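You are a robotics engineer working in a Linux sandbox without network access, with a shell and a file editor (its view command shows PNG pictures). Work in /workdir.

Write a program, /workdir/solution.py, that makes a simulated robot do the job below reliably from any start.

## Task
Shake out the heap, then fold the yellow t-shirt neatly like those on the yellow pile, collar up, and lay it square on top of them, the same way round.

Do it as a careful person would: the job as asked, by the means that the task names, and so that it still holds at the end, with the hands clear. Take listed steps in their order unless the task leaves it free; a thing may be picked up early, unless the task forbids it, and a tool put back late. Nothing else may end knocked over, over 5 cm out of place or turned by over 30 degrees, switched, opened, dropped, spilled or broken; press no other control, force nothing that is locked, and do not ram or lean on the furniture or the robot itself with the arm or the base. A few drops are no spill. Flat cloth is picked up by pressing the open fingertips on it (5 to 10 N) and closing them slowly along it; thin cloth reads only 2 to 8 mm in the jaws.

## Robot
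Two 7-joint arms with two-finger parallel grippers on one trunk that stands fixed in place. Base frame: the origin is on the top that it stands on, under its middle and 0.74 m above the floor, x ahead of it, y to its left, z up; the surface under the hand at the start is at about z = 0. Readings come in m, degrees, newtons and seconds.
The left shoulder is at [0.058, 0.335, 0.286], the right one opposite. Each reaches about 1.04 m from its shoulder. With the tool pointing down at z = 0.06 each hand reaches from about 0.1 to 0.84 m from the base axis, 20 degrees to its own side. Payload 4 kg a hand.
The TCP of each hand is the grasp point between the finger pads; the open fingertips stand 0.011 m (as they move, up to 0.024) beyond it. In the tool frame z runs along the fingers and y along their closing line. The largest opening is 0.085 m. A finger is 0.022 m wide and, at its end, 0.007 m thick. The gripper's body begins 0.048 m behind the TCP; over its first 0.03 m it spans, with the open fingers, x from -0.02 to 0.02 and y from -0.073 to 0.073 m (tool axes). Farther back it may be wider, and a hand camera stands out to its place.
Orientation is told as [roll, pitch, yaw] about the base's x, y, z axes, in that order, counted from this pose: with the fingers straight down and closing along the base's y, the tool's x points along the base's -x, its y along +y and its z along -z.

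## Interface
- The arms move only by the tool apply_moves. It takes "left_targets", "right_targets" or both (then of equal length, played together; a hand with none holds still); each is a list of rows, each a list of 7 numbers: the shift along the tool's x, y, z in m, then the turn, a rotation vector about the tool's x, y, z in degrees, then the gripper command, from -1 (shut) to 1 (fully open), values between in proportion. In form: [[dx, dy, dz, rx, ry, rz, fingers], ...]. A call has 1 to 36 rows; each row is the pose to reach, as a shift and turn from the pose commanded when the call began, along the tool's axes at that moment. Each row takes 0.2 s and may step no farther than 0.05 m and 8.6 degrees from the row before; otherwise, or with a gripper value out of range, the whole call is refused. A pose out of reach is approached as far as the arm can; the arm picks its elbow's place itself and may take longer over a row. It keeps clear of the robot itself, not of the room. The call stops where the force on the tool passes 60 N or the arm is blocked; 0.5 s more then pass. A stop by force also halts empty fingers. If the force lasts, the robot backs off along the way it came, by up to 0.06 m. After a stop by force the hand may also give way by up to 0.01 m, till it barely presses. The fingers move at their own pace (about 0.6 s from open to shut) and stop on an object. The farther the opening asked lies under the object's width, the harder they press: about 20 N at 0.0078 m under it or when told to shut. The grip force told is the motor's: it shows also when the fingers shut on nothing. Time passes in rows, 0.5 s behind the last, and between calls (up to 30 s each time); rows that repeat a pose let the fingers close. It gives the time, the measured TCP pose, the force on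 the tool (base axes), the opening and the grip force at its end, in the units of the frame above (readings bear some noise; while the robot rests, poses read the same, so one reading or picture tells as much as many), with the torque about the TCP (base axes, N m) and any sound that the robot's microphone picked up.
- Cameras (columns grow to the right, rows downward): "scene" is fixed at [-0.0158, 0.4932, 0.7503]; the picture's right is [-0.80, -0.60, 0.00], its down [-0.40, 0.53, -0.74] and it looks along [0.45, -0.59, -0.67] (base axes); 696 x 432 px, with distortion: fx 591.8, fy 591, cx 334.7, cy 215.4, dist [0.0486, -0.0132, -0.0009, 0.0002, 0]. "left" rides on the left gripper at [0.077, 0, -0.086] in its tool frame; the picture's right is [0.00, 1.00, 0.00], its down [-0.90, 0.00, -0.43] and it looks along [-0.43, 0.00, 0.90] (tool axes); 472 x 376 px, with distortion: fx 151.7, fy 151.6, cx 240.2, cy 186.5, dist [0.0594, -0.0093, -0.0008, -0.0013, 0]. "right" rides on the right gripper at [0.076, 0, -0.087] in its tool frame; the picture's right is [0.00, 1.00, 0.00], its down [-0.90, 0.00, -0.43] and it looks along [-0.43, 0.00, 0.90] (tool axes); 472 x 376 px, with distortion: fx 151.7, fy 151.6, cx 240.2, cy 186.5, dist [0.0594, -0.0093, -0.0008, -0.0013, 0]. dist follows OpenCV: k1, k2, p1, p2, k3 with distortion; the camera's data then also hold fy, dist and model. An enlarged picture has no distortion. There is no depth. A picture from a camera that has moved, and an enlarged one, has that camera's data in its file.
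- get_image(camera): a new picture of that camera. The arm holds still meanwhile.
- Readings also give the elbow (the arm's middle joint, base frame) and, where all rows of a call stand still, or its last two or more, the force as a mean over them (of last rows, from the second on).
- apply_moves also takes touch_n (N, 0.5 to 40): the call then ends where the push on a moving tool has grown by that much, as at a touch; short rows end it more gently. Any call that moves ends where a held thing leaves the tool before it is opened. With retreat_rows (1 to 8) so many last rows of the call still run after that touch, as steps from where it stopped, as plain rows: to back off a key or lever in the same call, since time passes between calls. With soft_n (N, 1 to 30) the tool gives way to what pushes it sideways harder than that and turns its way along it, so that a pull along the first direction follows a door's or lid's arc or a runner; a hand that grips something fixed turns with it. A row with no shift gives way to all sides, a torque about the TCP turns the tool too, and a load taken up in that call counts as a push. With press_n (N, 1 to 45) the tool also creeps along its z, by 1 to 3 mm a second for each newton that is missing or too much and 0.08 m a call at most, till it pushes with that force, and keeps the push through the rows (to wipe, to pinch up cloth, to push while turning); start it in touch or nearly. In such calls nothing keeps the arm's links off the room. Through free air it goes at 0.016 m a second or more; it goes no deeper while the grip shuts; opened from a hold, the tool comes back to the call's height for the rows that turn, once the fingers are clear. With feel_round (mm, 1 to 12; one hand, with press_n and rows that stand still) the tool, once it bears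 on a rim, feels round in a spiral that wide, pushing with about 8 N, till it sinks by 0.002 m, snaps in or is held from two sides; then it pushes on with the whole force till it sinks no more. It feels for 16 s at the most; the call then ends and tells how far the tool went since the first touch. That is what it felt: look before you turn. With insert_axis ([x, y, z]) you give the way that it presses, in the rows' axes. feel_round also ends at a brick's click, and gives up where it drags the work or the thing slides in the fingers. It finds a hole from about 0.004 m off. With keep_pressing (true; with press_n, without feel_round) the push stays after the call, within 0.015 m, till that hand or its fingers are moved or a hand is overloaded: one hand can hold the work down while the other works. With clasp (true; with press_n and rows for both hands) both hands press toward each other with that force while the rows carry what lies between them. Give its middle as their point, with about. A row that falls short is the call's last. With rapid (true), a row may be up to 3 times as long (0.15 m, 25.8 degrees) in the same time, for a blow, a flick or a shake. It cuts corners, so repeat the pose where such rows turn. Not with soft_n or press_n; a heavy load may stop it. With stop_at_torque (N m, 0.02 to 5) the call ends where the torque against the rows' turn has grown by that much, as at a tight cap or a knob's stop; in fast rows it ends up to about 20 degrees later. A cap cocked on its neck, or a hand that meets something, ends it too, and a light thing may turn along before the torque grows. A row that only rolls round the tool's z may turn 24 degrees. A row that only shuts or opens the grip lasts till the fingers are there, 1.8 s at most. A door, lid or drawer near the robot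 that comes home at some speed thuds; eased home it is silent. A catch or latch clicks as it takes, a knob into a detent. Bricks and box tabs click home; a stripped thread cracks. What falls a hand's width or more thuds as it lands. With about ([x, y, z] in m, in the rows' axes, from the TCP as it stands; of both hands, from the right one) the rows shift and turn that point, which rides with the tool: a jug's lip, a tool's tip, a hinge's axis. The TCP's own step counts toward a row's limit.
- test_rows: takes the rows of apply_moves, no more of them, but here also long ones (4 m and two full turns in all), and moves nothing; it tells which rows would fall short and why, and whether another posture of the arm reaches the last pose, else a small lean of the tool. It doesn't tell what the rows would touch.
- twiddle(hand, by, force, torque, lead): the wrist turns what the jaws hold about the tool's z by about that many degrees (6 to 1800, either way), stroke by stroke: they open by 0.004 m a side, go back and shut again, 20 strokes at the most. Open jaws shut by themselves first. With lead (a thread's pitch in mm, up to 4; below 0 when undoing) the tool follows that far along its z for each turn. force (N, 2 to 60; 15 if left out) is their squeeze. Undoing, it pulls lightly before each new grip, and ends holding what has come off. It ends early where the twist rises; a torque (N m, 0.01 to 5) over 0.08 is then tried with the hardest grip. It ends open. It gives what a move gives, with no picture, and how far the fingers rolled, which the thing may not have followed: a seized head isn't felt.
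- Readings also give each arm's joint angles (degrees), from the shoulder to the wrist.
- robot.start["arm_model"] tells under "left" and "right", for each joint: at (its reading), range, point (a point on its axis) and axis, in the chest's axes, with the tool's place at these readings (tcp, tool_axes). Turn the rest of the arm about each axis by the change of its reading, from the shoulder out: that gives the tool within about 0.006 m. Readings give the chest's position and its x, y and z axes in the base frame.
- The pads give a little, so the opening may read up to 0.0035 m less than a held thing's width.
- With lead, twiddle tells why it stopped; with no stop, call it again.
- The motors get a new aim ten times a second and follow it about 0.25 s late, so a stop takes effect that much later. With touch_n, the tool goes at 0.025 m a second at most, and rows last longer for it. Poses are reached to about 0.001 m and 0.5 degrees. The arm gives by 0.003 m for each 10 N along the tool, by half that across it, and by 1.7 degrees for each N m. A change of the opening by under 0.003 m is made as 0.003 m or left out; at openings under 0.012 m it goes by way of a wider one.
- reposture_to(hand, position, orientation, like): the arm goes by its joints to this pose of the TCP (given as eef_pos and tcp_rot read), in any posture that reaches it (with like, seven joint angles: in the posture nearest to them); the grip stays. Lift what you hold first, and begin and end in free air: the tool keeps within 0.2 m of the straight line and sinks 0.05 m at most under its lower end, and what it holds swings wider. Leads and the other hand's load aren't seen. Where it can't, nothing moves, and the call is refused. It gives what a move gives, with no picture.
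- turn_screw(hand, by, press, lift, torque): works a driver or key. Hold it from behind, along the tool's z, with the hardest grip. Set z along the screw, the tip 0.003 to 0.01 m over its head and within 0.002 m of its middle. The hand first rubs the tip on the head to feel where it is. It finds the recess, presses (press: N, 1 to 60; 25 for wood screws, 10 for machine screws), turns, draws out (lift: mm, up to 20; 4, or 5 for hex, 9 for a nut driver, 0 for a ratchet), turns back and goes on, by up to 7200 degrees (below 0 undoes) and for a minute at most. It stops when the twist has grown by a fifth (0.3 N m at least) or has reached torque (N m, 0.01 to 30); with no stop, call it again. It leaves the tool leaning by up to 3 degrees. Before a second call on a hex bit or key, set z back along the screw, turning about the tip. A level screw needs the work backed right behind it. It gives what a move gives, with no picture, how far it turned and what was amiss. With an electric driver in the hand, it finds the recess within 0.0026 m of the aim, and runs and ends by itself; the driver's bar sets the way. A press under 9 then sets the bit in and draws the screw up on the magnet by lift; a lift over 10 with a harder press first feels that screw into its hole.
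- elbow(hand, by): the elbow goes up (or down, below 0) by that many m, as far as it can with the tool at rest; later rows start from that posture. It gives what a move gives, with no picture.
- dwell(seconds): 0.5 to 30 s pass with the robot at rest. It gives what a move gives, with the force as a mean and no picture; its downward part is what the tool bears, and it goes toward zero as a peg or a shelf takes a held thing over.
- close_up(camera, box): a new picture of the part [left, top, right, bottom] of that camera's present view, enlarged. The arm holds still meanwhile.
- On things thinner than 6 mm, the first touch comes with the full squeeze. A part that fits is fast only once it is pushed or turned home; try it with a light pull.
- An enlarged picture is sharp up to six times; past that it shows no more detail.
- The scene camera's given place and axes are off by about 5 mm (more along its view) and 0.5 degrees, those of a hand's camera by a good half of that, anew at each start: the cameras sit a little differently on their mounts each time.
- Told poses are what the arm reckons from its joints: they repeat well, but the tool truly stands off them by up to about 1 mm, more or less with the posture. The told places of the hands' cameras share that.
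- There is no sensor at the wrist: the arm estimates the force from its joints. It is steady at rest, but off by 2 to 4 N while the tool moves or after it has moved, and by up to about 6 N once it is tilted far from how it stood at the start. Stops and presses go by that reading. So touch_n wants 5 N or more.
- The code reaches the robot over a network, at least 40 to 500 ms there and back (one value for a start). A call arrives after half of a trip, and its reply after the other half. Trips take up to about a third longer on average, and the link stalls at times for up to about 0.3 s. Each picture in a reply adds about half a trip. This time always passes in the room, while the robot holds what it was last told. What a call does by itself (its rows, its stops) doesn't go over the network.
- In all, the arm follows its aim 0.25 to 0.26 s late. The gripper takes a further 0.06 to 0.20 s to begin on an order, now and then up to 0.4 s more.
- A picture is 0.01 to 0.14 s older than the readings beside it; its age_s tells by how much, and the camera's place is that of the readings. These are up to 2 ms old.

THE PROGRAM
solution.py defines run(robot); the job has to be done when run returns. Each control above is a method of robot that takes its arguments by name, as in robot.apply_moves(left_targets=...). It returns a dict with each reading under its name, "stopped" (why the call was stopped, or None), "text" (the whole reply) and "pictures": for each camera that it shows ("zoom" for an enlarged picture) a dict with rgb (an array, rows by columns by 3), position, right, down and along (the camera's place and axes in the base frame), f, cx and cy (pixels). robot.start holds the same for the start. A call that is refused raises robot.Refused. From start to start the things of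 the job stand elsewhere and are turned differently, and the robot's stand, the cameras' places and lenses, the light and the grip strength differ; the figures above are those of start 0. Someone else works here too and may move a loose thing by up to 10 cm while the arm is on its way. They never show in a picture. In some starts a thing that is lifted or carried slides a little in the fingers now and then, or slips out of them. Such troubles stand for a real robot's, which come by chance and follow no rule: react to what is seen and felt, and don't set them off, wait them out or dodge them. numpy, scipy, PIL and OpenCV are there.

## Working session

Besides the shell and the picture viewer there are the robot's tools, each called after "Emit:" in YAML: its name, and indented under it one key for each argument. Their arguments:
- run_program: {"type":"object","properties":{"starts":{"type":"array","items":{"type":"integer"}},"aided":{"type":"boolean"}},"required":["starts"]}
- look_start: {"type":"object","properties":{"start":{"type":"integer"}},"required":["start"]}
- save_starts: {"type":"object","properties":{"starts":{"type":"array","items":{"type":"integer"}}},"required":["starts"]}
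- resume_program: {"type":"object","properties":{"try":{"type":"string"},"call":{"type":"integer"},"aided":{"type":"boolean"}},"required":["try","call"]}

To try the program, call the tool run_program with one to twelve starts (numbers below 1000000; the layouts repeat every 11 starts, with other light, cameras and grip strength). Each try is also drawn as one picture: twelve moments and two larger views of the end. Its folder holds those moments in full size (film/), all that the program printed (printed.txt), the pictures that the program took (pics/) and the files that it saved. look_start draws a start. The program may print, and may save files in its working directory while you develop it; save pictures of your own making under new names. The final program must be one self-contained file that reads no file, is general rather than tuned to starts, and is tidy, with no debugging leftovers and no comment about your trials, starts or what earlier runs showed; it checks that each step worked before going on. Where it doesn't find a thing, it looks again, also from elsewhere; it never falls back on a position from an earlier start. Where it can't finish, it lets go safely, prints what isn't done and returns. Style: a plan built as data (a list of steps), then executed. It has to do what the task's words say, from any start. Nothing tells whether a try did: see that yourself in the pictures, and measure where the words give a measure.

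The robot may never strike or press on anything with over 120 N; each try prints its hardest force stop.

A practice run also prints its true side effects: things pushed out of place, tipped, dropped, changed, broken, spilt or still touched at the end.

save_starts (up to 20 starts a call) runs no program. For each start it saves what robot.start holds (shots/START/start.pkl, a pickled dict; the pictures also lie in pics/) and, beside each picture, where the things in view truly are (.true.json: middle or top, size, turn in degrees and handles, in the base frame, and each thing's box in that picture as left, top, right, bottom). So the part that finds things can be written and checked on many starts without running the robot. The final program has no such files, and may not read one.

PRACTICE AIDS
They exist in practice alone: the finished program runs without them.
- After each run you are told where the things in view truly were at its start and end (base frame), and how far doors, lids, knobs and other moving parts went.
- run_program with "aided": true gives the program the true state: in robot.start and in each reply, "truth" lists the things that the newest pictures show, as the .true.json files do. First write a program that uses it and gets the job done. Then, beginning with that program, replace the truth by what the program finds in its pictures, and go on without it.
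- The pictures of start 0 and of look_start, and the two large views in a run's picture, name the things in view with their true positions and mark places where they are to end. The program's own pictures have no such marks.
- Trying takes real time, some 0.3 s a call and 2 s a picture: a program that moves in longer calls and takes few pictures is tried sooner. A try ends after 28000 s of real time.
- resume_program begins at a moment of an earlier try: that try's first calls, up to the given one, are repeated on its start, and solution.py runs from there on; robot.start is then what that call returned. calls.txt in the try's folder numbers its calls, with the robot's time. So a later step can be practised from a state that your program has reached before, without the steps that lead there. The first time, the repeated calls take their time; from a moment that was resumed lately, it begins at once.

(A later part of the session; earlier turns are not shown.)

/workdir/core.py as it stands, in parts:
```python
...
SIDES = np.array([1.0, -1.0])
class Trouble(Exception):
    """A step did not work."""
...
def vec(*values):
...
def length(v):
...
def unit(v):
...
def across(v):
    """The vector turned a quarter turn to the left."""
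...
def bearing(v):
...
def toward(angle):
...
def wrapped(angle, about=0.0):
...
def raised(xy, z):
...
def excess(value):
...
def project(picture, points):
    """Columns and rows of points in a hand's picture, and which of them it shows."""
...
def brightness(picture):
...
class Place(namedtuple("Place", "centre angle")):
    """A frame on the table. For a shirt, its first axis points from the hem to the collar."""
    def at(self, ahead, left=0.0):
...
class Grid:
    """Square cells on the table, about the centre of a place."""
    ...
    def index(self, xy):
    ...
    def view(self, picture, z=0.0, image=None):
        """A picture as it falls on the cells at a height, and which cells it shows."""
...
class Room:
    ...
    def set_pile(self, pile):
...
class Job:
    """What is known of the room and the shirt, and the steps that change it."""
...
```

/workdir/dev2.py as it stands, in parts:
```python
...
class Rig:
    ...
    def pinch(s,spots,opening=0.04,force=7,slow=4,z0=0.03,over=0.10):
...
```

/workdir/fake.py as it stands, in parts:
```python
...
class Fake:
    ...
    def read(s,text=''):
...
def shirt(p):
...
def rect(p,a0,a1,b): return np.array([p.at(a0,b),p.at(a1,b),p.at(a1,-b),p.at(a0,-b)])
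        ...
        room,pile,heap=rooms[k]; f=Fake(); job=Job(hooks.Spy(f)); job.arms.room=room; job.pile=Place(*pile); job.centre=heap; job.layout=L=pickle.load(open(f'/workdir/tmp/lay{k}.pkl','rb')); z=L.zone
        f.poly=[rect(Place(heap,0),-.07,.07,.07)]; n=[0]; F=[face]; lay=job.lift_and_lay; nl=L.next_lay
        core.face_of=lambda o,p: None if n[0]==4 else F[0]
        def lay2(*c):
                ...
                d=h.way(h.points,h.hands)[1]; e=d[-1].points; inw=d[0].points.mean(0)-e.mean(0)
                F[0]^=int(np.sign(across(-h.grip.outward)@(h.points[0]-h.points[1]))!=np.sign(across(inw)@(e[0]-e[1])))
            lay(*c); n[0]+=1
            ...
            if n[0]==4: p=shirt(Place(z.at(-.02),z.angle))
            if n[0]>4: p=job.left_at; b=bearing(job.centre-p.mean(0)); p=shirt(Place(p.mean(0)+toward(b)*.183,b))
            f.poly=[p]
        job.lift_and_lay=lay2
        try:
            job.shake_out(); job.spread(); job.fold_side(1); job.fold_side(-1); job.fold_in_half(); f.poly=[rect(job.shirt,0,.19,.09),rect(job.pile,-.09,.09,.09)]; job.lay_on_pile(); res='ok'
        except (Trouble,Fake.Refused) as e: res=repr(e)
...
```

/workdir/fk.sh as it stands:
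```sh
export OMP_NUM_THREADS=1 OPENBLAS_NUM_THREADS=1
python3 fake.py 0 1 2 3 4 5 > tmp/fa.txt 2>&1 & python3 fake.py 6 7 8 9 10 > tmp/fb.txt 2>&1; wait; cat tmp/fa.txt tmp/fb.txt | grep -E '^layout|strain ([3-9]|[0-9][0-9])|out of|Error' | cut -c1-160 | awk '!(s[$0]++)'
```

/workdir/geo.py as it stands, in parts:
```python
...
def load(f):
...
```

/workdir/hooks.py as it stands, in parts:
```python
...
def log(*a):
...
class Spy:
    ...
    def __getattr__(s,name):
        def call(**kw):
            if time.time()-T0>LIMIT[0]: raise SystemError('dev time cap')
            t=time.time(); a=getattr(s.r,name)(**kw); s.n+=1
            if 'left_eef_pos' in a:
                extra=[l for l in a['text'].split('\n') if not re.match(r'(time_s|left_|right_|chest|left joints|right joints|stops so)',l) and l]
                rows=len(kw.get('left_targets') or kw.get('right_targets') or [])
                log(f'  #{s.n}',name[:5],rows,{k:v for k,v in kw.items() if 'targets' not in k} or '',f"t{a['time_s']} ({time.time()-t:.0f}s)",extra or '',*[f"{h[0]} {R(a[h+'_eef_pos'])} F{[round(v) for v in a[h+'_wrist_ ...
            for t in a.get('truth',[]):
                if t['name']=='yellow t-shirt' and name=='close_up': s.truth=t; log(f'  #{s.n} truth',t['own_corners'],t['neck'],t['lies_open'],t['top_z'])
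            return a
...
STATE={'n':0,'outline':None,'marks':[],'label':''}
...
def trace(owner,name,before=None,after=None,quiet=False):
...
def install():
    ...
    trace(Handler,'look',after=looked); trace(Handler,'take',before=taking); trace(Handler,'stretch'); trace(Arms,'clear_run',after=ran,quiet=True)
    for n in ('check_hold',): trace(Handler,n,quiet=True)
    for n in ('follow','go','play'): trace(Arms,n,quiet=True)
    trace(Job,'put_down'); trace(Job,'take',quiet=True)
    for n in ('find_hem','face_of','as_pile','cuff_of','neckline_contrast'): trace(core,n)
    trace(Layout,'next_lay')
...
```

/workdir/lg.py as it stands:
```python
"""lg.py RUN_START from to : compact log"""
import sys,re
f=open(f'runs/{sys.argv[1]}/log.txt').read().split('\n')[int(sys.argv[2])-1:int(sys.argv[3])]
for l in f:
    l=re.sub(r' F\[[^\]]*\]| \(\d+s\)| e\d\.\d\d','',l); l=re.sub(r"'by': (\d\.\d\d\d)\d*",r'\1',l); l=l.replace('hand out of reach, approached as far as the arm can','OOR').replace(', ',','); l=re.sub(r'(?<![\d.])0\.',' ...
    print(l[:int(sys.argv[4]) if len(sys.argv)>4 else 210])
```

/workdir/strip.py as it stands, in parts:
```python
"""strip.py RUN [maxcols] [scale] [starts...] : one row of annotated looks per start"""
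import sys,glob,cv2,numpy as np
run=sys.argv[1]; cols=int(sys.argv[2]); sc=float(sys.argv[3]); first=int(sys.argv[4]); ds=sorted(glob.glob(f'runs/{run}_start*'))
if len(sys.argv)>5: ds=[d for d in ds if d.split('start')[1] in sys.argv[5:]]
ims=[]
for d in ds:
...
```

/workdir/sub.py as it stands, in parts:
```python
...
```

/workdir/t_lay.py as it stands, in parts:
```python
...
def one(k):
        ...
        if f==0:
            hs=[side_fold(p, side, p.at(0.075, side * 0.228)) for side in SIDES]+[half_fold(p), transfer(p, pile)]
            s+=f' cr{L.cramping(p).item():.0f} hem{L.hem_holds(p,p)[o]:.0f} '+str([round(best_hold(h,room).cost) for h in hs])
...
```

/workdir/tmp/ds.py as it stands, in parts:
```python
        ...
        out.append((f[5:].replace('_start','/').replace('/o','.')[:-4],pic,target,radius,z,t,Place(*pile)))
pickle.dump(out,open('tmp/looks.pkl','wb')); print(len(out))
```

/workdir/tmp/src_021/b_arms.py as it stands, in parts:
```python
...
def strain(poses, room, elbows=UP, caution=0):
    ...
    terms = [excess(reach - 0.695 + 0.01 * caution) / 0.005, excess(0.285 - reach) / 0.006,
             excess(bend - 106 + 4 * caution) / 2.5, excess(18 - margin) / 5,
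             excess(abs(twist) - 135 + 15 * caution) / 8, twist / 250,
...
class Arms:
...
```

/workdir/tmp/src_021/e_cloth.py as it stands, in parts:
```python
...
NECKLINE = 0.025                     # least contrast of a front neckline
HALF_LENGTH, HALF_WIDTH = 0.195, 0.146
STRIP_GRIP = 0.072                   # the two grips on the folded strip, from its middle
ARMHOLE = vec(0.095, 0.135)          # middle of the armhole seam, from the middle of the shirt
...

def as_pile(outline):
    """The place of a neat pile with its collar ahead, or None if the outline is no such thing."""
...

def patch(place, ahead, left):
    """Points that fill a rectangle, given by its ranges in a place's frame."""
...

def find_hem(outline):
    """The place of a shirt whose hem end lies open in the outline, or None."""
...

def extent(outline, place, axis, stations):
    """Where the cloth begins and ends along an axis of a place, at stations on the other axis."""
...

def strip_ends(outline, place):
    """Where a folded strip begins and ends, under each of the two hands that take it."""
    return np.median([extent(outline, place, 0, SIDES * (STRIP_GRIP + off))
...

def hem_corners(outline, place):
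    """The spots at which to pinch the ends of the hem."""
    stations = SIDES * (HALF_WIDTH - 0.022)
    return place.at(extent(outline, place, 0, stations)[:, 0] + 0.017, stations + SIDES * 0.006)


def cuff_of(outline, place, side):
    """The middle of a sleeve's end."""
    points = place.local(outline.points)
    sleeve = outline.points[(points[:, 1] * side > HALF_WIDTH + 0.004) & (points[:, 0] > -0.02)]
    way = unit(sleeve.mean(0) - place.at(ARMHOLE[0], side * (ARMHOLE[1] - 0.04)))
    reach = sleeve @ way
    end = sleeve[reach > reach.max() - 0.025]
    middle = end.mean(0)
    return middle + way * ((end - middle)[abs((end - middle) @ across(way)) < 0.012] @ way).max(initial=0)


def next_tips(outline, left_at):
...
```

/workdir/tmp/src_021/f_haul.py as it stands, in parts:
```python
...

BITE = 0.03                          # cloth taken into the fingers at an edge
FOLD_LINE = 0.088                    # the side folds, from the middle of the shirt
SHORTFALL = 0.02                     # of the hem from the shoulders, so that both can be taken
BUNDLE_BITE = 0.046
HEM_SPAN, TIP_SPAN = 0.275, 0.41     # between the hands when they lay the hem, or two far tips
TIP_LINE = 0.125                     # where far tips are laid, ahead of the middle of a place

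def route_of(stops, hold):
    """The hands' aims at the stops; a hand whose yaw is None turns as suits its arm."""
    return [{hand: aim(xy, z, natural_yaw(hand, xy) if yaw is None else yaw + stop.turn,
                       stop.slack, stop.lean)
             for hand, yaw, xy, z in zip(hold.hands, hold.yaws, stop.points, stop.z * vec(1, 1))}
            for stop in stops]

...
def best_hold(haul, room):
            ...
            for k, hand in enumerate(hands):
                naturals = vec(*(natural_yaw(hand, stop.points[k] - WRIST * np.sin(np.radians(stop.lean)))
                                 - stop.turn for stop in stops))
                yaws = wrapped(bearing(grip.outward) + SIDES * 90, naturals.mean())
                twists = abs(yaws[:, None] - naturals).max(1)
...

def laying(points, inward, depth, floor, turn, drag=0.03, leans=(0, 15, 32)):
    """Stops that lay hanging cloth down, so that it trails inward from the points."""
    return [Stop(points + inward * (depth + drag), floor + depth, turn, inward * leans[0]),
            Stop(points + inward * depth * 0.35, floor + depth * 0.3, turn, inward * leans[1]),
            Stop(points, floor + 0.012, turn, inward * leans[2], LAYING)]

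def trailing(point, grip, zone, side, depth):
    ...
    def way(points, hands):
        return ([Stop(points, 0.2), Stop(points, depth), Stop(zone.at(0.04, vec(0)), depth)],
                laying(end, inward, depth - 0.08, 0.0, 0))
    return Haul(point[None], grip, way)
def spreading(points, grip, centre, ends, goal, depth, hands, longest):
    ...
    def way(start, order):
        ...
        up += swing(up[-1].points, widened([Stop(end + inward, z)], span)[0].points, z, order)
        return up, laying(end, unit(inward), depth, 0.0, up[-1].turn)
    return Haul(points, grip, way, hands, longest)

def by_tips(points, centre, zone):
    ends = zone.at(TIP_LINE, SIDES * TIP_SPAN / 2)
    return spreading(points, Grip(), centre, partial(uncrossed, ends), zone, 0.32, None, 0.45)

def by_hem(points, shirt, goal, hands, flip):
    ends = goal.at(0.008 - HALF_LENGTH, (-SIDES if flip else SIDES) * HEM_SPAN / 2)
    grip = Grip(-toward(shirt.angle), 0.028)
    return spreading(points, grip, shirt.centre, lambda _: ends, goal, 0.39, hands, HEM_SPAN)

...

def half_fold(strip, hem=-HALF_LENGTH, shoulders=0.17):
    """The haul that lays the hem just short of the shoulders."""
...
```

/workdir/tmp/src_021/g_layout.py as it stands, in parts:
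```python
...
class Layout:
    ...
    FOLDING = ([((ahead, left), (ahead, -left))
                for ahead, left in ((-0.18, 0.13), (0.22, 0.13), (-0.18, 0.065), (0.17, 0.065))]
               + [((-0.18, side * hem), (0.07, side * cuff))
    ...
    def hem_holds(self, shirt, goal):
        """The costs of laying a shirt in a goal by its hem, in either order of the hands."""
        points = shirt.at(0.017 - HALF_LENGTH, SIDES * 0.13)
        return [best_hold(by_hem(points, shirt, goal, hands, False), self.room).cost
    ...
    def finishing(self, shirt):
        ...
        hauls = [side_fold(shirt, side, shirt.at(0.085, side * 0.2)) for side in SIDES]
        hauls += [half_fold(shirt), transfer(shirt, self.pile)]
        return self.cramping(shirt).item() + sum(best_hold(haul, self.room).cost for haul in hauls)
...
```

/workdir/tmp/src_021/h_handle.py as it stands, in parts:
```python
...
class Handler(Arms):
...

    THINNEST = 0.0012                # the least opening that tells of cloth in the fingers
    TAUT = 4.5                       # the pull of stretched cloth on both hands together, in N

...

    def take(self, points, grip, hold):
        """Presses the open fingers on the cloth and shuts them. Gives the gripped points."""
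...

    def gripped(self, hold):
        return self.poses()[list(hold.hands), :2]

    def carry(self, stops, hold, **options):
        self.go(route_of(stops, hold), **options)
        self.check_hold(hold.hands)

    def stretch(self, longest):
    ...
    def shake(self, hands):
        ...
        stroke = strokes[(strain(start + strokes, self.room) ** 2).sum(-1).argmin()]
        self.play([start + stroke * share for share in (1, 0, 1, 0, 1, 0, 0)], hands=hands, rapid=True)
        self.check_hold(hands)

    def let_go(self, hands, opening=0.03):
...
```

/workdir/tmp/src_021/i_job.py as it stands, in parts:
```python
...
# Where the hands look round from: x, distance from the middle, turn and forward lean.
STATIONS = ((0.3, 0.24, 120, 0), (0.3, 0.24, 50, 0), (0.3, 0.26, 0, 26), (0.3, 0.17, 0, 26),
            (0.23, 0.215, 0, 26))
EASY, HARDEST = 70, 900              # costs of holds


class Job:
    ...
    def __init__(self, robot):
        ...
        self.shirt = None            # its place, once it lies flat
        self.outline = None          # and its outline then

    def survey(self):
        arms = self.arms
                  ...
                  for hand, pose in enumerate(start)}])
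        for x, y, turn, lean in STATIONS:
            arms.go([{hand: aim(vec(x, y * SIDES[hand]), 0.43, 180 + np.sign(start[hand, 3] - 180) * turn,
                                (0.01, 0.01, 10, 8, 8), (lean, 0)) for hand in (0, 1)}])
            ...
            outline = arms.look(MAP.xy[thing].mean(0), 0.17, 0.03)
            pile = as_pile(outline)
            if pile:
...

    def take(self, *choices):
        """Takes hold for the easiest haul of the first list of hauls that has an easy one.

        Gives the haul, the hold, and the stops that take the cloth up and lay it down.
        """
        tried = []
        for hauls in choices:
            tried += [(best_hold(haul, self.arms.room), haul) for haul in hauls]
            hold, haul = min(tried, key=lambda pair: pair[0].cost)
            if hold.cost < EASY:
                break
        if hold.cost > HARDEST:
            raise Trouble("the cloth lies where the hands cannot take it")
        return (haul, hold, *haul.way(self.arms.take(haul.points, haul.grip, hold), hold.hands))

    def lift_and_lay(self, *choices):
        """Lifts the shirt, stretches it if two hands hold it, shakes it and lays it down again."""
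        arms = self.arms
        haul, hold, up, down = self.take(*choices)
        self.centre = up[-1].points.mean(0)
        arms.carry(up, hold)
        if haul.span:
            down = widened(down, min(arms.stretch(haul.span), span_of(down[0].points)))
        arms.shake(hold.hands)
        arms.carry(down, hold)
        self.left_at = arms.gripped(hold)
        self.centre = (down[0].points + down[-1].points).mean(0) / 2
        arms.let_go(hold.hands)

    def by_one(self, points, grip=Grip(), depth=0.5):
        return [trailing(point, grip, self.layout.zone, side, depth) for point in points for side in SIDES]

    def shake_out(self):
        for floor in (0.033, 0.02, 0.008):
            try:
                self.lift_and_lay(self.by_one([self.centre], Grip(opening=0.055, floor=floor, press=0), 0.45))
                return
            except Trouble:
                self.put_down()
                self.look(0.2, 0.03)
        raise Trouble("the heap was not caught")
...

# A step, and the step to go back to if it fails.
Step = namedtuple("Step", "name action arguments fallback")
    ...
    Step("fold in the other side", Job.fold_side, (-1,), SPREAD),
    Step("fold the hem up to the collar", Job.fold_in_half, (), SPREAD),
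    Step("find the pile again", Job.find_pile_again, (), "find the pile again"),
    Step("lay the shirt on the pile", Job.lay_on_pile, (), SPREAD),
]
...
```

```bash
cd /workdir; n=$(grep -n "fold the hem up" runs/021_start121/log.txt | head -1| cut -d: -f1); python3 lg.py 021_start121 $((n)) $((n+8)) 190; python3 strip.py 021 14 0.47 3 111 115 116 117 118 121;  for s in 110 111 112 113 114 115 116 117 118 119 120 121; do grep -A2 "^> take" runs/021_start$s/log.txt >/dev/null; python3 - <<EOF
import re
L=open('runs/021_start$s/log.txt').read().split('\n'); out=[]
for i,l in enumerate(L):
    if l.startswith('> take'): g=re.search(r'\((None|\[[^\]]*\]),([\d.]+),',l); kind=('p' if g[1]=='None' else 'e')+g[2][2:]
    if 'press_n' in l: out.append(kind+':'+'/'.join(w[3:6].lstrip('0') or '0' for w in re.findall(r' w(0\.\d+)',l) for w in ['0'+(w+'000')[:6]] if float(w[1:])<.02).replace('','') if 0 else kind+':'+'/'.join(str(round(float(w)*1e3,1)) for w in re.findall(r' w(0\.\d+)',l) if float(w)<.02))
print($s,' '.join(out))
EOF
done
```

```text
== STEP fold the hem up to the collar t 352.2
> take [[.591,-.082],[.52,.044]] ([.843,.537],.033,0,.000,.600,7) (8.595,(1,0),(122.507,122.507)) 
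  #142 apply 16  t357.6  l [.531,.053,.03] w.0332 J[28,48,-1,89,-2,40,30] | r [.606,-.074,.029] w.0329 J[22,56,-1,69,-4,55,-78] |
  #143 apply 11 {'press_n': 7} t360.5  l [.525,.047,.028] w.0015 J[29,48,-1,90,-2,39,29] | r [.6,-.078,.028] w.0012 J[22,56,-1,71,-4,54,-78] |
< take [[.6,-.076],[.526,.046]]
  #144 apply 19  t365.1  l [.232,-.137,.037] w.0012 J[99,55,19,86,19,55,-39] | r [.326,-.261,.038] w.0003 J[-36,40,-30,137,-24,14,-14] |
! check_hold Trouble('a hand holds no cloth')
!! STEP fold the hem up to the collar Trouble('a hand holds no cloth')
> put_down 
110 p040:3.1 p040:3.9 p040:6.8 p040:6.0 p040:6.8 p040:6.5 p040:7.3/7.5 p040:5.7/7.5 e028:4.7/2.9 e028:0.0/3.6 e028:0.0/2.3
111 p040:2.8 p040:6.9/4.1 e028:3.2/3.6 e036:6.0/3.2 e036:4.1/2.4 e033:6.0/2.8 e026:3.6/3.2 e047:7.6/4.8
112 p040:3.3 p040:3.6 p040:3.3 p040:3.6 p040:3.6 p040:2.1 p040:3.6 p040:3.3 p040:5.1 p040:3.3 p040:2.7/7.2
113 p040:3.2 p040:2.5 p040:3.2 p040:6.5/7.6 p040:2.5/6.1 e028:2.9/2.9 e028:3.2/2.9 p040:6.8 p040:7.2 p040:5.0 p040:6.5
114 p040:3.2 p040:3.2 p040:8.4 p040:2.9 p040:2.9/2.5 p040:3.2/2.5 e028:0.0/0.0 p040:3.6/2.5 e028:0.0/6.1 p040:3.2/3.2 p040:4.0/6.5 e028:7.2/2.1
115 p040:3.7 p040:6.7/3.3 p040:3.0/3.7 e028:1.5/1.5 e028:1.5/1.5 e036:3.7/5.6 e036:2.2/3.7 e033:3.3/5.2 e036:8.9/3.7 e057:8.1/8.5
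116 p040:6.5 p040:3.6 p040:6.5/4.3 e028:2.4/1.9 e036:3.6/2.9 e036:2.9/4.0 e033:1.9/3.6 e057:6.5/7.6
117 p040:6.1 p040:7.0 p040:2.9 p040:6.7/3.5 p040:2.9/6.7 e028:2.6/1.9 e036:2.9/3.8 e036:2.6/3.5 p040:8.0/2.6
118 p040:6.1 p040:7.7 p040:3.5/6.4 p040:4.8/4.8 e028:2.9/3.2 e028:4.5/3.5 e036:2.6/3.8 e036:2.6/3.8 e033:4.8/4.5 e038:6.1/3.8
119 p040:3.5 p040:6.5 p040:3.2 p040:4.3 p040:3.5 p040:5.7 p040:3.2 p040:3.2 p040:2.7/4.1 p040:3.2/5.9 e028:1.6/2.7 e028:3.2/4.9
120 p040:4.0 p040:3.6 p040:5.2/3.6 p040:6.0/3.2 p040:8.5/2.3 p040:7.5 p040:4.8 p040:8.1 p040:3.2 p040:3.2
121 p040:3.1 p040:1.9 p040:3.1 p040:2.5 p040:2.5/5.3 p040:4.0/3.7 e028:2.5/2.5 e036:2.5/1.5 e036:3.1/1.5 e033:1.5/1.2 p040:2.8/8.7 p040:3.1/4.0 p040:8.4
```

View /workdir/tmp/m.png

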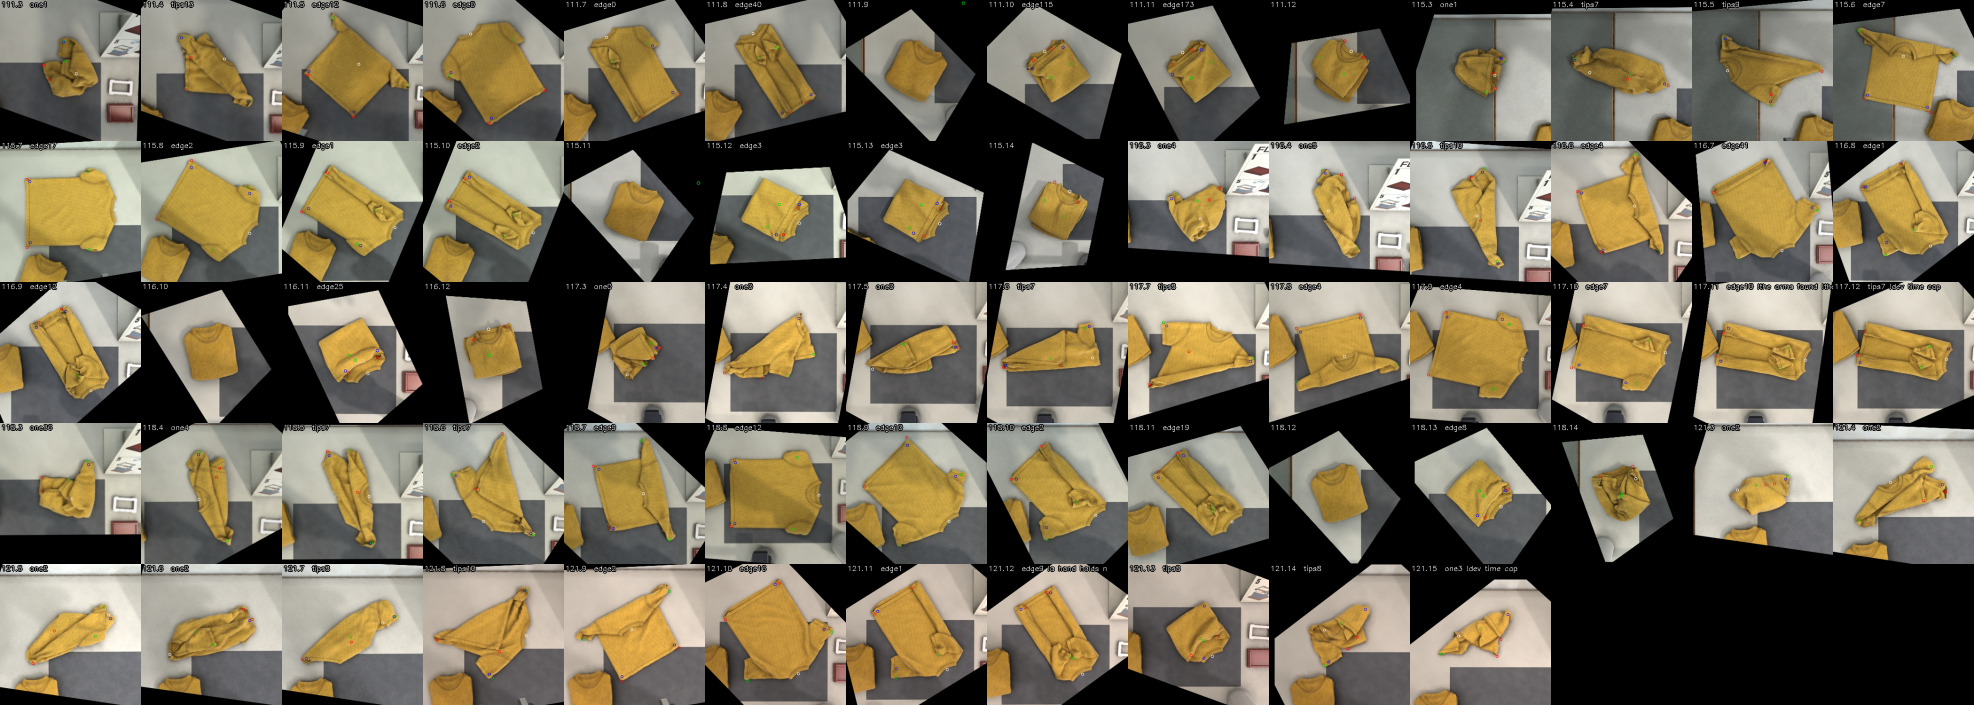

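```bash
cd /workdir; cat > tmp/ed.py <<'EOF'
from sub import *
sub('src/b_arms.py',("excess(18 - margin) / 5","excess(27 - margin) / 5"))

# ---- cloth
between('src/e_cloth.py',"def as_pile(","def patch(",
'''def as_folded(outline, z, tolerance):
    """The place of a neatly folded shirt with its collar ahead, or None if the outline is no such thing."""
    place, size = outline.rectangle()
    ways = [Place(place.centre, wrapped(place.angle + 90 * k)) for k in range(4)]
    contrast = [neckline_contrast(outline.picture, Place(way.at(size[k % 2] / 2), way.angle), z)
                for k, way in enumerate(ways)]
    best = np.argmax(contrast)
    neat = (outline.whole and contrast[best] > NECKLINE and outline.area > 0.82 * size.prod()
            and abs(np.roll(size, best) - PILE_SIZE).max() < tolerance)
    return ways[best] if neat else None


''')
between('src/e_cloth.py',"def find_hem(","def extent(",
'''def stitching(outline, hem, half):
    """How dark a line runs all along an edge, a finger's breadth inside it."""
    stations = np.linspace(0.02 - half, half - 0.02, 48)
    edge = np.polyval(np.polyfit(stations, extent(outline, hem, 0, stations)[:, 0], 3), stations)
    xy = hem.at(edge + np.linspace(0.002, 0.022, 21)[:, None], stations)
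    column, row, _ = project(outline.picture, raised(xy, 0.004))
    light = cv2.remap(brightness(outline.picture), column, row, cv2.INTER_LINEAR)
    light = ndimage.gaussian_filter1d(light.reshape(21, 8, 6).mean(-1), 0.8, axis=0)
    dark = np.minimum(light[:-8], light[8:]) - light[4:-4]
    return np.sort(dark.max(0))[1] * (abs(edge).max() < 0.025)


def find_hem(outline):
    """The place of a shirt whose hem lies open in the outline, or None."""
    best, found = 0.16, None
    for a, b in itertools.permutations(outline.corners(), 2):
        half = length(a - b) / 2
        if not 0.12 < half < 0.16:
            continue
        hem = Place((a + b) / 2, bearing(a - b) - 90)
        wrong = (2 * (1 - outline.covers(patch(hem, (0.015, 0.15), (0.012 - half, half - 0.012))).mean())
                 + outline.covers(patch(hem, (-0.045, -0.018), (-half, half))).mean()
                 + sum(outline.covers(patch(hem, (0, 0.12), (side * 0.165, side * 0.19))).mean()
                       for side in (1, -1)) / 2
                 + abs(half - HALF_WIDTH) * 3)
        if wrong < 1 and stitching(outline, hem, half) > STITCHING:
            wrong /= 6
        if wrong < best:
            best, found = wrong, Place(hem.at(HALF_LENGTH), hem.angle)
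    return found


''')
sub('src/e_cloth.py',
 ("HALF_LENGTH, HALF_WIDTH =","STITCHING = 0.045                    # and of a hem's stitches\nHALF_LENGTH, HALF_WIDTH ="),
 ("""def strip_ends(outline, place):
    \"\"\"Where a folded strip begins and ends,""","""def strip_ends(outline, place):
    \"\"\"Where a shirt with its sides folded in begins and ends,"""))
between('src/e_cloth.py',"def hem_corners(","def cuff_of(",
'''def hem_corners(outline, place):
    """The spots at which to pinch the side seams, just above the hem."""
    stations = np.arange(0.02, 0.06, 0.005) - HALF_LENGTH
    reach = extent(outline, place, 1, stations)[:, ::-1] * SIDES
    first = (reach > reach.max(0) - 0.012).argmax(0)
    return place.at(stations[first], SIDES * (reach[first, (0, 1)] - HEM_BITE))


def folded_to(outline, place, side):
    """Whether a shirt lies smooth and straight, with one side folded in."""
    stations = np.linspace(-0.175, 0.15, 27)
    edge = extent(outline, place, 1, stations)[:, int(side > 0)] * side
    ends = np.median(extent(outline, place, 0, np.linspace(-0.06, 0.06, 7)), 0)
    return abs(edge - FOLD_LINE).max() < 0.02 and abs(abs(ends) - HALF_LENGTH).max() < 0.03


''')
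sub('src/e_cloth.py',("STRIP_GRIP = 0.072 ","FOLD_LINE = 0.088                    # the side folds, from the middle of the shirt\nHEM_BITE = 0.024                     # cloth taken into the fingers beside the hem\nSTRIP_GRIP = 0.072 "))

# ---- hauls
between('src/f_haul.py',"BITE = 0.03 ","TIP_LINE =",
'''BITE = 0.03                          # cloth taken into the fingers at an edge
SHORTFALL = 0.02                     # of the shoulders from the hem, so that both can be taken
HEM_SPAN, TIP_SPAN = 0.262, 0.41     # between the hands when they lay the hem, or two far tips
''')
sub('src/f_haul.py',
("""    return [{hand: aim(xy, z, natural_yaw(hand, xy) if yaw is None else yaw + stop.turn,
                       stop.slack, stop.lean)
             for hand, yaw, xy, z in zip(hold.hands, hold.yaws, stop.points, stop.z * vec(1, 1))}
            for stop in stops]""",
"""    return [{hand: aim(xy, z, natural_yaw(hand, xy) if yaw is None else yaw + stop.turn, stop.slack, lean)
             for hand, yaw, xy, z, lean in zip(hold.hands, hold.yaws, stop.points, stop.z * vec(1, 1),
                                               stop.lean + 0 * stop.points)}
            for stop in stops]"""),
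("natural_yaw(hand, stop.points[k] - WRIST * np.sin(np.radians(stop.lean)))","natural_yaw(hand, (stop.points - WRIST * np.sin(np.radians(stop.lean)))[k])"),
("wrapped(bearing(grip.outward) + SIDES * 90","wrapped(bearing(grip.outward + 0 * points)[k] + SIDES * 90"),
("""def laying(points, inward, depth, floor, turn, drag=0.03, leans=(0, 15, 32)):
    \"\"\"Stops that lay hanging cloth down, so that it trails inward from the points.\"\"\"
    return [Stop(points + inward * (depth + drag), floor + depth, turn, inward * leans[0]),
            Stop(points + inward * depth * 0.35, floor + depth * 0.3, turn, inward * leans[1]),
            Stop(points, floor + 0.012, turn, inward * leans[2], LAYING)]""",
"""def laying(points, inward, depth, floor, turn, pointing, drag=0.03, leans=(0, 15, 30)):
    \"\"\"Stops that lay hanging cloth down, so that it trails inward from the points.\"\"\"
    return [Stop(points + inward * (depth + drag), floor + depth, turn, pointing * leans[0]),
            Stop(points + inward * depth * 0.35, floor + depth * 0.3, turn, pointing * leans[1]),
            Stop(points, floor + 0.012, turn, pointing * leans[2], LAYING)]"""),
("laying(end, inward, depth - 0.08, 0.0, 0))","laying(end, inward, depth - 0.08, 0.0, 0, inward))"),
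("        return up, laying(end, unit(inward), depth, 0.0, up[-1].turn)",
 "        pointing = unit(inward if grip.outward is None else end.mean(0) - end)\n        return up, laying(end, unit(inward), depth, 0.0, up[-1].turn, pointing)"),
("def by_tips(points, centre, zone):","def by_tips(points, centre, zone, depth=0.32):"),("zone, 0.32, None, 0.45)","zone, depth, None, 0.45)"),
("goal.at(0.008 - HALF_LENGTH,","goal.at(0.02 - HALF_LENGTH,"),
("grip = Grip(-toward(shirt.angle), 0.028)","grip = Grip(SIDES[:, None] * across(toward(shirt.angle)), HEM_BITE + 0.008)"),
("goal, 0.39, hands","goal, 0.38, hands"))
between('src/f_haul.py',"def half_fold(",None,
'''def half_fold(strip, hem=-HALF_LENGTH, shoulders=0.172):
    """The haul that lays the shoulders just short of the hem."""
    points = strip.at(shoulders - vec(0.032, 0.032), SIDES * STRIP_GRIP)
    crease = strip.at(np.mean(hem + shoulders + SHORTFALL) / 2)
    return folding(points, Grip(toward(strip.angle), 0.04), crease, 0.014)


def transfer(bundle, pile, hem=0.09, depth=0.165):
    """The haul that takes a folded shirt by its hem and shoulders and lays it on the pile."""
    grip = Grip(toward(bundle.angle), 0.058, 18, still=0.25)
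    back, z = -toward(pile.angle), PILE_TOP + depth + 0.05

    def way(start, hands):
        end = pile.at(PILE_SIZE[0] / 2 - 0.042, SIDES * span_of(start) / 2)
        up = lifting(start, -grip.outward * depth / 2, z)
        up += swing(up[-1].points, end, z, hands, back * 40)
        down = laying(end, back, depth, PILE_TOP + 0.01, up[-1].turn, back, 0.0, (50, 45, 40))
        return up + [down[0]._replace(z=z)], down
    return Haul(bundle.at(hem - SHORTFALL - BITE, SIDES * STRIP_GRIP), grip, way)

''')
sub('src/g_layout.py',
("points = shirt.at(0.017 - HALF_LENGTH, SIDES * 0.13)","points = shirt.at(0.02 - HALF_LENGTH, SIDES * (HALF_WIDTH - HEM_BITE))"),
("transfer(shirt, self.pile)]","transfer(Place(shirt.at(-0.105), shirt.angle + 180), self.pile)]"),
("(-0.18, 0.065), (0.17, 0.065))","(-0.18, 0.072), (0.16, 0.072))"))

# ---- handler
sub('src/h_handle.py',("    THINNEST = 0.0012                # the least opening that tells of cloth in the fingers\n",
"    THINNEST, FIRM = 0.0002, 0.001   # the least openings that tell of cloth, and of a good grip\n"))
between('src/h_handle.py',"    def take(","    def gripped(",
'''    def pinch(self, grip, hands, outward):
        """Presses the open fingers on the cloth and shuts them, the inner one nearly at rest."""
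        start, shift = self.poses(), np.zeros((2, 6))
        shift[:, :2] = 0.2 * tool_axes(start)[:, 1, :2] if grip.outward is None else -outward * grip.still
        shift[:, 2] = -np.sin(np.radians(grip.lean))
        shares = [0, 0, 0, 0, 0.2, 0.4, 0.6, 0.8, 1, 1, 1]
        self.play([start + shift * share * grip.opening / 2 for share in shares],
                  [self.openings(hands, grip.opening * (1 - share)) for share in shares],
                  hands, **({"press_n": grip.press} if grip.press else {}))

    def take(self, points, grip, hold):
        """Takes hold of the cloth; a hand that misses it tries farther in. Gives the gripped points."""
        self.travel(route_of([taking(points, grip)], hold)[0], self.openings(hold.hands, grip.opening))
        start, hands, outward = self.poses(), hold.hands, np.zeros((2, 2))
        if grip.outward is not None:
            outward[list(hands)] = grip.outward
        for tries in (1, 2, 3):
            self.pinch(grip, hands, outward)
            hands = tuple(hand for hand in hands if self.width(hand) < self.FIRM)
            if not hands:
                return self.gripped(hold)
            if tries == 3 or not grip.press:
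                raise Trouble("a hand caught no cloth")
            grip = grip._replace(opening=grip.opening + 0.008)
            start[:, :2] -= outward * 0.005
            over = start + vec(0, 0, 0.015, 0, 0, 0)
            self.play([over] * 3 + [start], self.openings(hands, grip.opening), hands)

''')
sub('src/h_handle.py',("""    def carry(self, stops, hold, **options):
        self.go(route_of(stops, hold), **options)
        self.check_hold(hold.hands)
""","""    def carry(self, stops, hold, **options):
        self.check_hold(hold.hands)
        self.go(route_of(stops, hold), **options)
"""),("""hands=hands, rapid=True)
        self.check_hold(hands)
""","""hands=hands, rapid=True)
"""))

# ---- job
sub('src/i_job.py',
("""        self.outline = None          # and its outline then
""","""        self.outline = None          # and its outline then
        self.surveys = 0
"""),
("""        for x, y, turn, lean in STATIONS:
""","""        self.surveys += 1
        for x, y, turn, lean in STATIONS + (self.surveys - 1) * vec(-0.02, 0.06, 15, 0):
"""),("STATIONS = ((0.3, 0.24, 120, 0), (0.3, 0.24, 50, 0), (0.3, 0.26, 0, 26), (0.3, 0.17, 0, 26),\n            (0.23,","STATIONS = vec((0.3, 0.24, 120, 0), (0.3, 0.24, 50, 0), (0.3, 0.26, 0, 26), (0.3, 0.17, 0, 26),\n               (0.23,"),
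("pile = as_pile(outline)","pile = as_folded(outline, PILE_TOP, 0.04)"))
between('src/i_job.py',"    def take(self","# A step, and the step",
'''    def take(self, *choices):
        """Takes hold for the easiest haul of the first list of hauls that has an easy one.

        Gives the haul, the hold, and the stops that take the cloth up and lay it down.
        """
        tried = []
        for hauls in choices:
            tried += [(best_hold(haul, self.arms.room), haul) for haul in hauls]
            hold, haul = min(tried, key=lambda pair: pair[0].cost)
            if hold.cost < EASY:
                break
        if hold.cost > HARDEST:
            raise Trouble("the cloth lies where the hands cannot take it")
        return (haul, hold, *haul.way(self.arms.take(haul.points, haul.grip, hold), hold.hands))

    def shake_and_lay(self, haul, hold, up, down):
        """Lifts the shirt, stretches it if two hands hold it, shakes it and lays it down again."""
        arms = self.arms
        self.centre = up[-1].points.mean(0)
        arms.carry(up, hold)
        if haul.span:
            down = widened(down, min(arms.stretch(haul.span), span_of(down[0].points)))
        arms.shake(hold.hands)
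        arms.carry(down, hold)
        self.left_at = arms.gripped(hold)
        self.centre = (down[0].points + down[-1].points).mean(0) / 2
        arms.let_go(hold.hands)

    def lift(self, *choices):
        self.shake_and_lay(*self.take(*choices))

    def by_one(self, points, grip=Grip(), depth=0.5):
        return [trailing(point, grip, self.layout.zone, side, depth) for point in points for side in SIDES]

    def shake_out(self):
        """Lifts the shirt by its middle, from the table or from the pile, and shakes it."""
        on_pile = length(self.centre - self.pile.centre) < 0.08
        for floor in PILE_TOP + vec(0.014, 0.008, 0.003) if on_pile else (0.033, 0.02, 0.008):
            try:
                self.lift(self.by_one([self.centre], Grip(opening=0.055, floor=floor, press=0), 0.45))
                return
            except Trouble:
                self.put_down()
                if not on_pile:
                    self.look(0.2, 0.03)
        raise Trouble("the heap was not caught")

    def open_further(self, outline, history):
        """Lifts the shirt by two far tips; by one if it is bunched or two have gained nothing."""
        history.append((len(self.left_at), outline.area))
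        hands, areas = zip(*history)
        far = outline.inside(outline.farthest(length(outline.edge - self.left_at.mean(0))))
        tips = vec(*(outline.inside(tip) for tip in next_tips(outline, self.left_at)))
        bunched = hands[-1] == 1 and hands[-2:] != (1, 1) and span_of(tips) < 0.37
        stuck = hands[-3:] == (2, 2, 2) and areas[-1] < 1.08 * areas[-3]
        if bunched or stuck:
            self.lift(self.by_one([far]), self.by_one(tips))
        else:
            depth = abs((outline.edge - tips[0]) @ across(unit(tips[0] - tips[1]))).max()
            self.lift([by_tips(tips, outline.centre, self.layout.zone, np.clip(depth + 0.05, 0.32, 0.41))],
                      self.by_one(tips))

    def spread(self):
        """Works the shirt open until it lies flat and face down where it can be folded."""
        history, laid, rumpled, patience = [], False, 0, 30
        for _ in range(MOST_LIFTS):
            outline = self.look()
            hem = find_hem(outline)
            place = hem and centred(outline, hem, np.linspace(-0.17, -0.06, 9))
            face = face_of(outline, place) if hem else None
            rumpled = rumpled + laid if face is None else 0
            try:
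                if not hem or rumpled == 2:
                    laid, rumpled = False, 0
                    self.open_further(outline, history)
                    continue
                cost, haul = self.layout.next_lay(hem_corners(outline, hem), hem, face)
                if face == 0 and laid:
                    if self.layout.finishing(place) < 1.2 * cost + patience:
                        self.shirt, self.outline = place, outline
                        return
                    patience *= 5
                history, laid = [], True
                self.lift([haul])
            except Trouble:
                self.put_down()
        raise Trouble("the shirt did not come open")

    def fold(self, haul):
        _, hold, up, down = self.take([haul])
        self.arms.carry(up + down, hold, speed=0.6, rest=1)
        self.arms.let_go(hold.hands)

    def fold_side(self, side):
        self.fold(side_fold(self.shirt, side, cuff_of(self.outline, self.shirt, side)))
        self.outline = self.look(0.25)
        if not folded_to(self.outline, self.shirt, side):
            raise Trouble("a side is not folded straight")

    def fold_in_half(self):
        strip = centred(self.outline, self.shirt, np.linspace(-0.18, 0.12, 16))
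        self.fold(half_fold(strip, *strip_ends(self.outline, strip)))
        self.centre = strip.at(-0.1)
        self.outline = self.look(0.17, 0.01)
        self.shirt = as_folded(self.outline, 0.02, 0.03)
        if not self.shirt:
            raise Trouble("the shirt is not folded neatly")

    def find_pile_again(self):
        for radius in (0.15, 0.25):
            pile = as_folded(self.arms.look(self.pile.centre, radius, 0.03), PILE_TOP, 0.04)
            if pile:
                self.pile = pile
                self.arms.room.set_pile(pile)
                return
        raise Trouble("the pile is not to be seen")

    def lay_on_pile(self):
        arms = self.arms
        _, hold, up, down = self.take([transfer(self.shirt, self.pile, strip_ends(self.outline, self.shirt)[1])])
        arms.carry(up + down[:1], hold, rest=3)
        arms.carry(down[1:], hold, speed=0.55)
        self.centre = self.pile.centre
        arms.let_go(hold.hands, 0.04)
        top = as_folded(arms.look(self.pile.centre, 0.17, 0.05), PILE_TOP + 0.02, 0.03)
        if not top or length(top.centre - self.pile.centre) > 0.02 or abs(wrapped(top.angle - self.pile.angle)) > 10:
            raise Trouble("the shirt does not lie square on the pile")

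    def put_down(self):
        """Lays what the hands still hold across the free table, and opens them."""
        arms = self.arms
        shut = [hand for hand in (0, 1) if arms.opening[hand] == 0]
        with contextlib.suppress(Trouble, arms.robot.Refused):
            for hand in shut:
                if arms.width(hand) >= arms.THINNEST and arms.poses()[hand, 2] > 0.1:
                    arms.play([arms.poses()] * 3, arms.openings([1 - hand], 0.04), [1 - hand])
                    arms.go([{hand: Aim(arms.poses()[hand], CARRYING), 1 - hand: aside(1 - hand)}])
                    hold = Hold(0, (hand,), (None,))
                    haul = self.by_one(arms.gripped(hold))[hand]
                    up, down = haul.way(haul.points, hold.hands)
                    self.shake_and_lay(haul, hold, up[1:], down)
                    return
        with contextlib.suppress(Trouble, arms.robot.Refused):
            arms.let_go(tuple(shut) or (0, 1))


''')
sub('src/i_job.py',("EASY, HARDEST = 70, 900              # costs of holds\n","EASY, HARDEST = 70, 900              # costs of holds\nMOST_LIFTS = 16\n"),
('Step("fold the hem up to the collar"','Step("fold the collar down to the hem"'),
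('Job.lay_on_pile, (), SPREAD)','Job.lay_on_pile, (), SHAKE)'))
sub('hooks.py',("for n in ('find_hem','face_of','as_pile','cuff_of','neckline_contrast'): trace(core,n)","for n in ('find_hem','face_of','as_folded','cuff_of','neckline_contrast','folded_to'): trace(core,n)"),
("    for n in ('check_hold',):","    trace(Outline,'rectangle')\n    for n in ('check_hold','take'):" if 0 else "    trace(Outline,'rectangle')\n    for n in ('check_hold',):"),
("            t=time.time(); a=getattr(s.r,name)(**kw); s.n+=1\n","            t=time.time()\n            try: a=getattr(s.r,name)(**kw); s.n+=1\n            except s.Refused as e: log('! refused',name,str(e)[:200]); raise\n"))
EOF
PYTHONPATH=. python3 tmp/ed.py && ./build.sh && export OMP_NUM_THREADS=1 OPENBLAS_NUM_THREADS=1 && cat > tmp/st.py <<'EOF'
import sys,pickle; sys.path.insert(0,'/workdir')
from core import *
from tools import montage
n=[0,0,0]; ims=[]
for name,pic,target,radius,z,t,pile in pickle.load(open('tmp/looks.pkl','rb')):
    o=find_outline(pic,target,z,radius+.1,pile)
    if not o: continue
    T=np.array(t['own_corners'])[:2,:2]; p=find_hem(o)
    if not p: continue
    q=hem_corners(o,p); err=min(length(T-q).max(),length(T-q[::-1]).max()); n[int(err>.045)]+=1
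    core_st=STITCHING
    import core; core.STITCHING=9; old=find_hem(o); core.STITCHING=core_st
    if err>.045 or not old:
        g=Grid(Place(p.at(-.02),p.angle),.23,.23/110); im=np.ascontiguousarray(g.view(pic,z)[0][::-1,::-1,::-1])
        for c,col in zip(t['own_corners'][:2]+list(q),[(0,0,255)]*2+[(255,0,0)]*2): cv2.circle(im,tuple(int(220-v) for v in g.index(vec(*c[:2]))[::-1]),3,col,1)
        cv2.putText(im,name+(' new' if not old else ''),(2,14),0,.5,(255,255,255)); ims.append(im)
print(n); montage(ims,'tmp/m.png',8,1)
EOF
python3 tmp/st.py
```

```text
[162, 5, 0]
```

View /workdir/tmp/m.png

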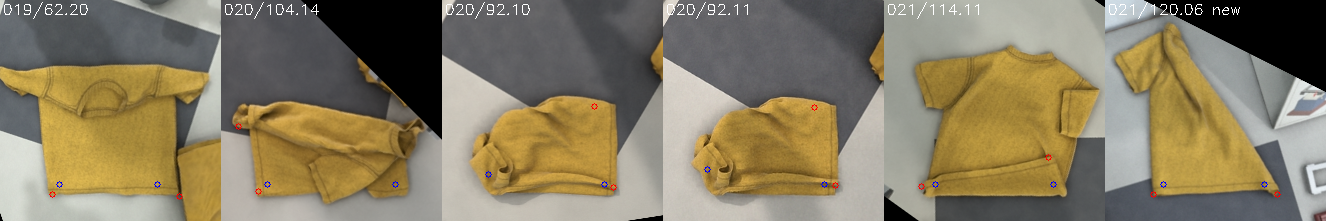

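```bash
cd /workdir; cat > tmp/ed.py <<'EOF'
from sub import *
sub('fake.py',("lay=job.lift_and_lay;","lay=job.lift;"),("job.lift_and_lay=lay2","job.lift=lay2; core.folded_to=lambda *a:True; core.as_folded=lambda o,z,t: job.pile if z>.03 else Place(job.shirt.at(-.1),job.shirt.angle+180)"),
("F[0]^=int(np.sign(across(-h.grip.outward)@(h.points[0]-h.points[1]))!=np.sign(across(inw)@(e[0]-e[1])))","F[0]^=int(across(inw)@(e[0]-e[1])<0)"),
("job.fold_in_half(); f.poly=[rect(job.shirt,0,.19,.09),rect(job.pile,-.09,.09,.09)];","f.poly=[rect(job.shirt,-.195,0,.09),rect(job.pile,-.09,.09,.09)]; job.fold_in_half();"),
("p.mean(0)+toward(b)*.183","p.mean(0)+toward(b)*.175"))
sub('t_lay.py',("transfer(p, pile)]","transfer(Place(p.at(-.105),p.angle+180), pile)]"))
EOF
PYTHONPATH=. python3 tmp/ed.py; export OMP_NUM_THREADS=1 OPENBLAS_NUM_THREADS=1; time python3 t_lay.py && time bash fk.sh; grep -l '^!' tmp/fake_*.txt
```

```text
0 28s n18 zone [ 0.48 -0.02] 30 cramp 7 tips 6 | o0 87 [0.53 0.02] 270 face1 | o1 24 [ 0.38 -0.12] 210 face0 cr4 hem1 [20, 2, 8, 3]
1 36s n18 zone [0.43 0.21] 315 cramp 3 tips 10 | o0 150 [0.45 0.26] 30 face0 cr2 hem20 [0, 0, 57, 70] | o1 87 [0.33 0.16] 225 face0 cr10 hem5 [4, 31, 18, 47]
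2 24s n18 zone [0.47 0.16] 315 cramp 0 tips 2 | o0 35 [0.48 0.13] 105 face0 cr1 hem13 [5, 3, 4, 13] | o1 29 [0.48 0.13] 105 face0 cr1 hem7 [5, 3, 4, 13]
3 26s n18 zone [0.49 0.19] 165 cramp 0 tips 3 | o0 47 [0.51 0.16] 105 face0 cr1 hem22 [8, 7, 4, 11] | o1 34 [0.51 0.16] 105 face0 cr1 hem8 [8, 7, 4, 11]
4 23s n18 zone [ 0.47 -0.01] 180 cramp 0 tips 5 | o0 54 [0.46 0.03] 270 face1 | o1 19 [ 0.38 -0.11] 210 face0 cr1 hem1 [9, 4, 8, 3]
5 28s n18 zone [0.46 0.37] 345 cramp 0 tips 5 | o0 99 [0.52 0.02] 270 face0 cr4 hem17 [40, 4, 11, 56] | o1 42 [ 0.36 -0.13] 225 face0 cr17 hem3 [100, 2, 4, 4]
6 33s n18 zone [ 0.43 -0.09] 285 cramp 45 tips 10 | o0 210 [ 0.45 -0.06] 285 face0 cr63 hem10 [21, 5, 48, 79] | o1 57 [ 0.35 -0.09] 210 face0 cr18 hem8 [55, 4, 15, 4]
7 24s n18 zone [ 0.36 -0.02] 195 cramp 8 tips 7 | o0 49 [ 0.3  -0.06] 255 face0 cr8 hem9 [4, 12, 4, 18] | o1 44 [ 0.37 -0.04] 195 face0 cr1 hem1 [4, 0, 25, 14]
8 31s n18 zone [ 0.43 -0.05] 285 cramp 5 tips 7 | o0 82 [ 0.48 -0.01] 90 face0 cr14 hem5 [2, 63, 15, 923] | o1 34 [ 0.34 -0.05] 210 face0 cr2 hem5 [18, 2, 16, 7]
9 31s n18 zone [0.34 0.21] 135 cramp 0 tips 2 | o0 82 [0.44 0.25] 105 face0 cr0 hem18 [14, 7, 25, 19] | o1 63 [0.33 0.2 ] 150 face0 cr1 hem3 [3, 16, 19, 19]
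10 30s n18 zone [ 0.44 -0.08] 285 cramp 41 tips 12 | o0 66 [ 0.25 -0.07] 255 face0 cr15 hem5 [5, 54, 10, 14] | o1 50 [ 0.39 -0.07] 195 face0 cr11 hem3 [29, 1, 20, 6]
layout 0 face 0 t 299 lays 7 ok
layout 0 face 1 t 218 lays 5 ok
layout 1 face 0 t 264 lays 6 ok
layout 1 face 1 t 228 lays 5 ok
layout 2 face 0 t 273 lays 6 ok
layout 2 face 1 t 224 lays 5 ok
layout 3 face 0 t 236 lays 5 ok
layout 3 face 1 t 273 lays 6 ok
layout 4 face 0 t 242 lays 5 ok
layout 4 face 1 t 295 lays 7 ok
layout 5 face 0 t 286 lays 7 ok
layout 5 face 1 t 221 lays 5 ok
layout 6 face 0 t 301 lays 7 ok
  strain 3.0 bend- 7 at 13 of 14 [[0.57, -0.12, 0.0, 209.35, -0.04, -0.04], [0.39, -0.32, 0.01, 231.33, 6.9, 9.55]]
  strain 3.3 bend- 7 at 0 of 8 [[0.56, -0.11, 0.0, 209.35, -0.04, -0.04], [0.38, -0.31, 0.01, 231.33, 6.9, 9.56]]
layout 6 face 1 t 228 lays 5 ok
layout 7 face 0 t 216 lays 5 ok
layout 7 face 1 t 259 lays 6 ok
layout 8 face 0 t 291 lays 7 ok
layout 8 face 1 t 238 lays 5 ok
layout 9 face 0 t 249 lays 5 ok
layout 9 face 1 t 279 lays 6 ok
layout 10 face 0 t 270 lays 6 ok
layout 10 face 1 t 226 lays 5 ok
real	3m0.458s
user	5m26.731s
sys	0m0.206s

real	3m5.628s
user	5m22.163s
sys	0m1.855s
```

```bash
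cd /workdir; cat > e3.py <<'EOF'
import sys; sys.path.insert(0,'/workdir')
import core, hooks, traceback
hooks.install(); hooks.LIMIT[0]=40*60
from core import *
from hooks import log, STATE, R
K=hooks.START
ft,af,tr=core.folded_to,core.as_folded,core.transfer
core.folded_to=lambda *a: ft(*a) or True
J=[]
half=Job.fold_in_half
def fold_in_half(job):
    strip=job.shirt
    try: half(job)
    except Trouble as e:
        if job.shirt is not None: raise
        p,size=job.outline.rectangle()
        if abs(size-.195).max()>.05: raise
        log('SOFT half'); job.shirt=Place(p.centre,strip.angle+180+(p.angle-strip.angle+45)%90-45)
Job.fold_in_half=fold_in_half
def transfer2(bundle,pile,hem=.09):
    h=tr(bundle,pile,hem)
    if K//2%2: h=h._replace(grip=Grip(h.grip.outward,.042,7,0.,.6,7))
    return h
core.transfer=transfer2
def run(robot):
    core.HEM_BITE=[.022,.028][K%2]
    try: core.run(hooks.Spy(robot))
    except Exception as e: hooks.log(traceback.format_exc()); print('CRASH',repr(e)[:80])
EOF
cp e3.py solution.py; cp -r src tmp/src_022; python3 -c "import solution"
```

```text
(no output)
```

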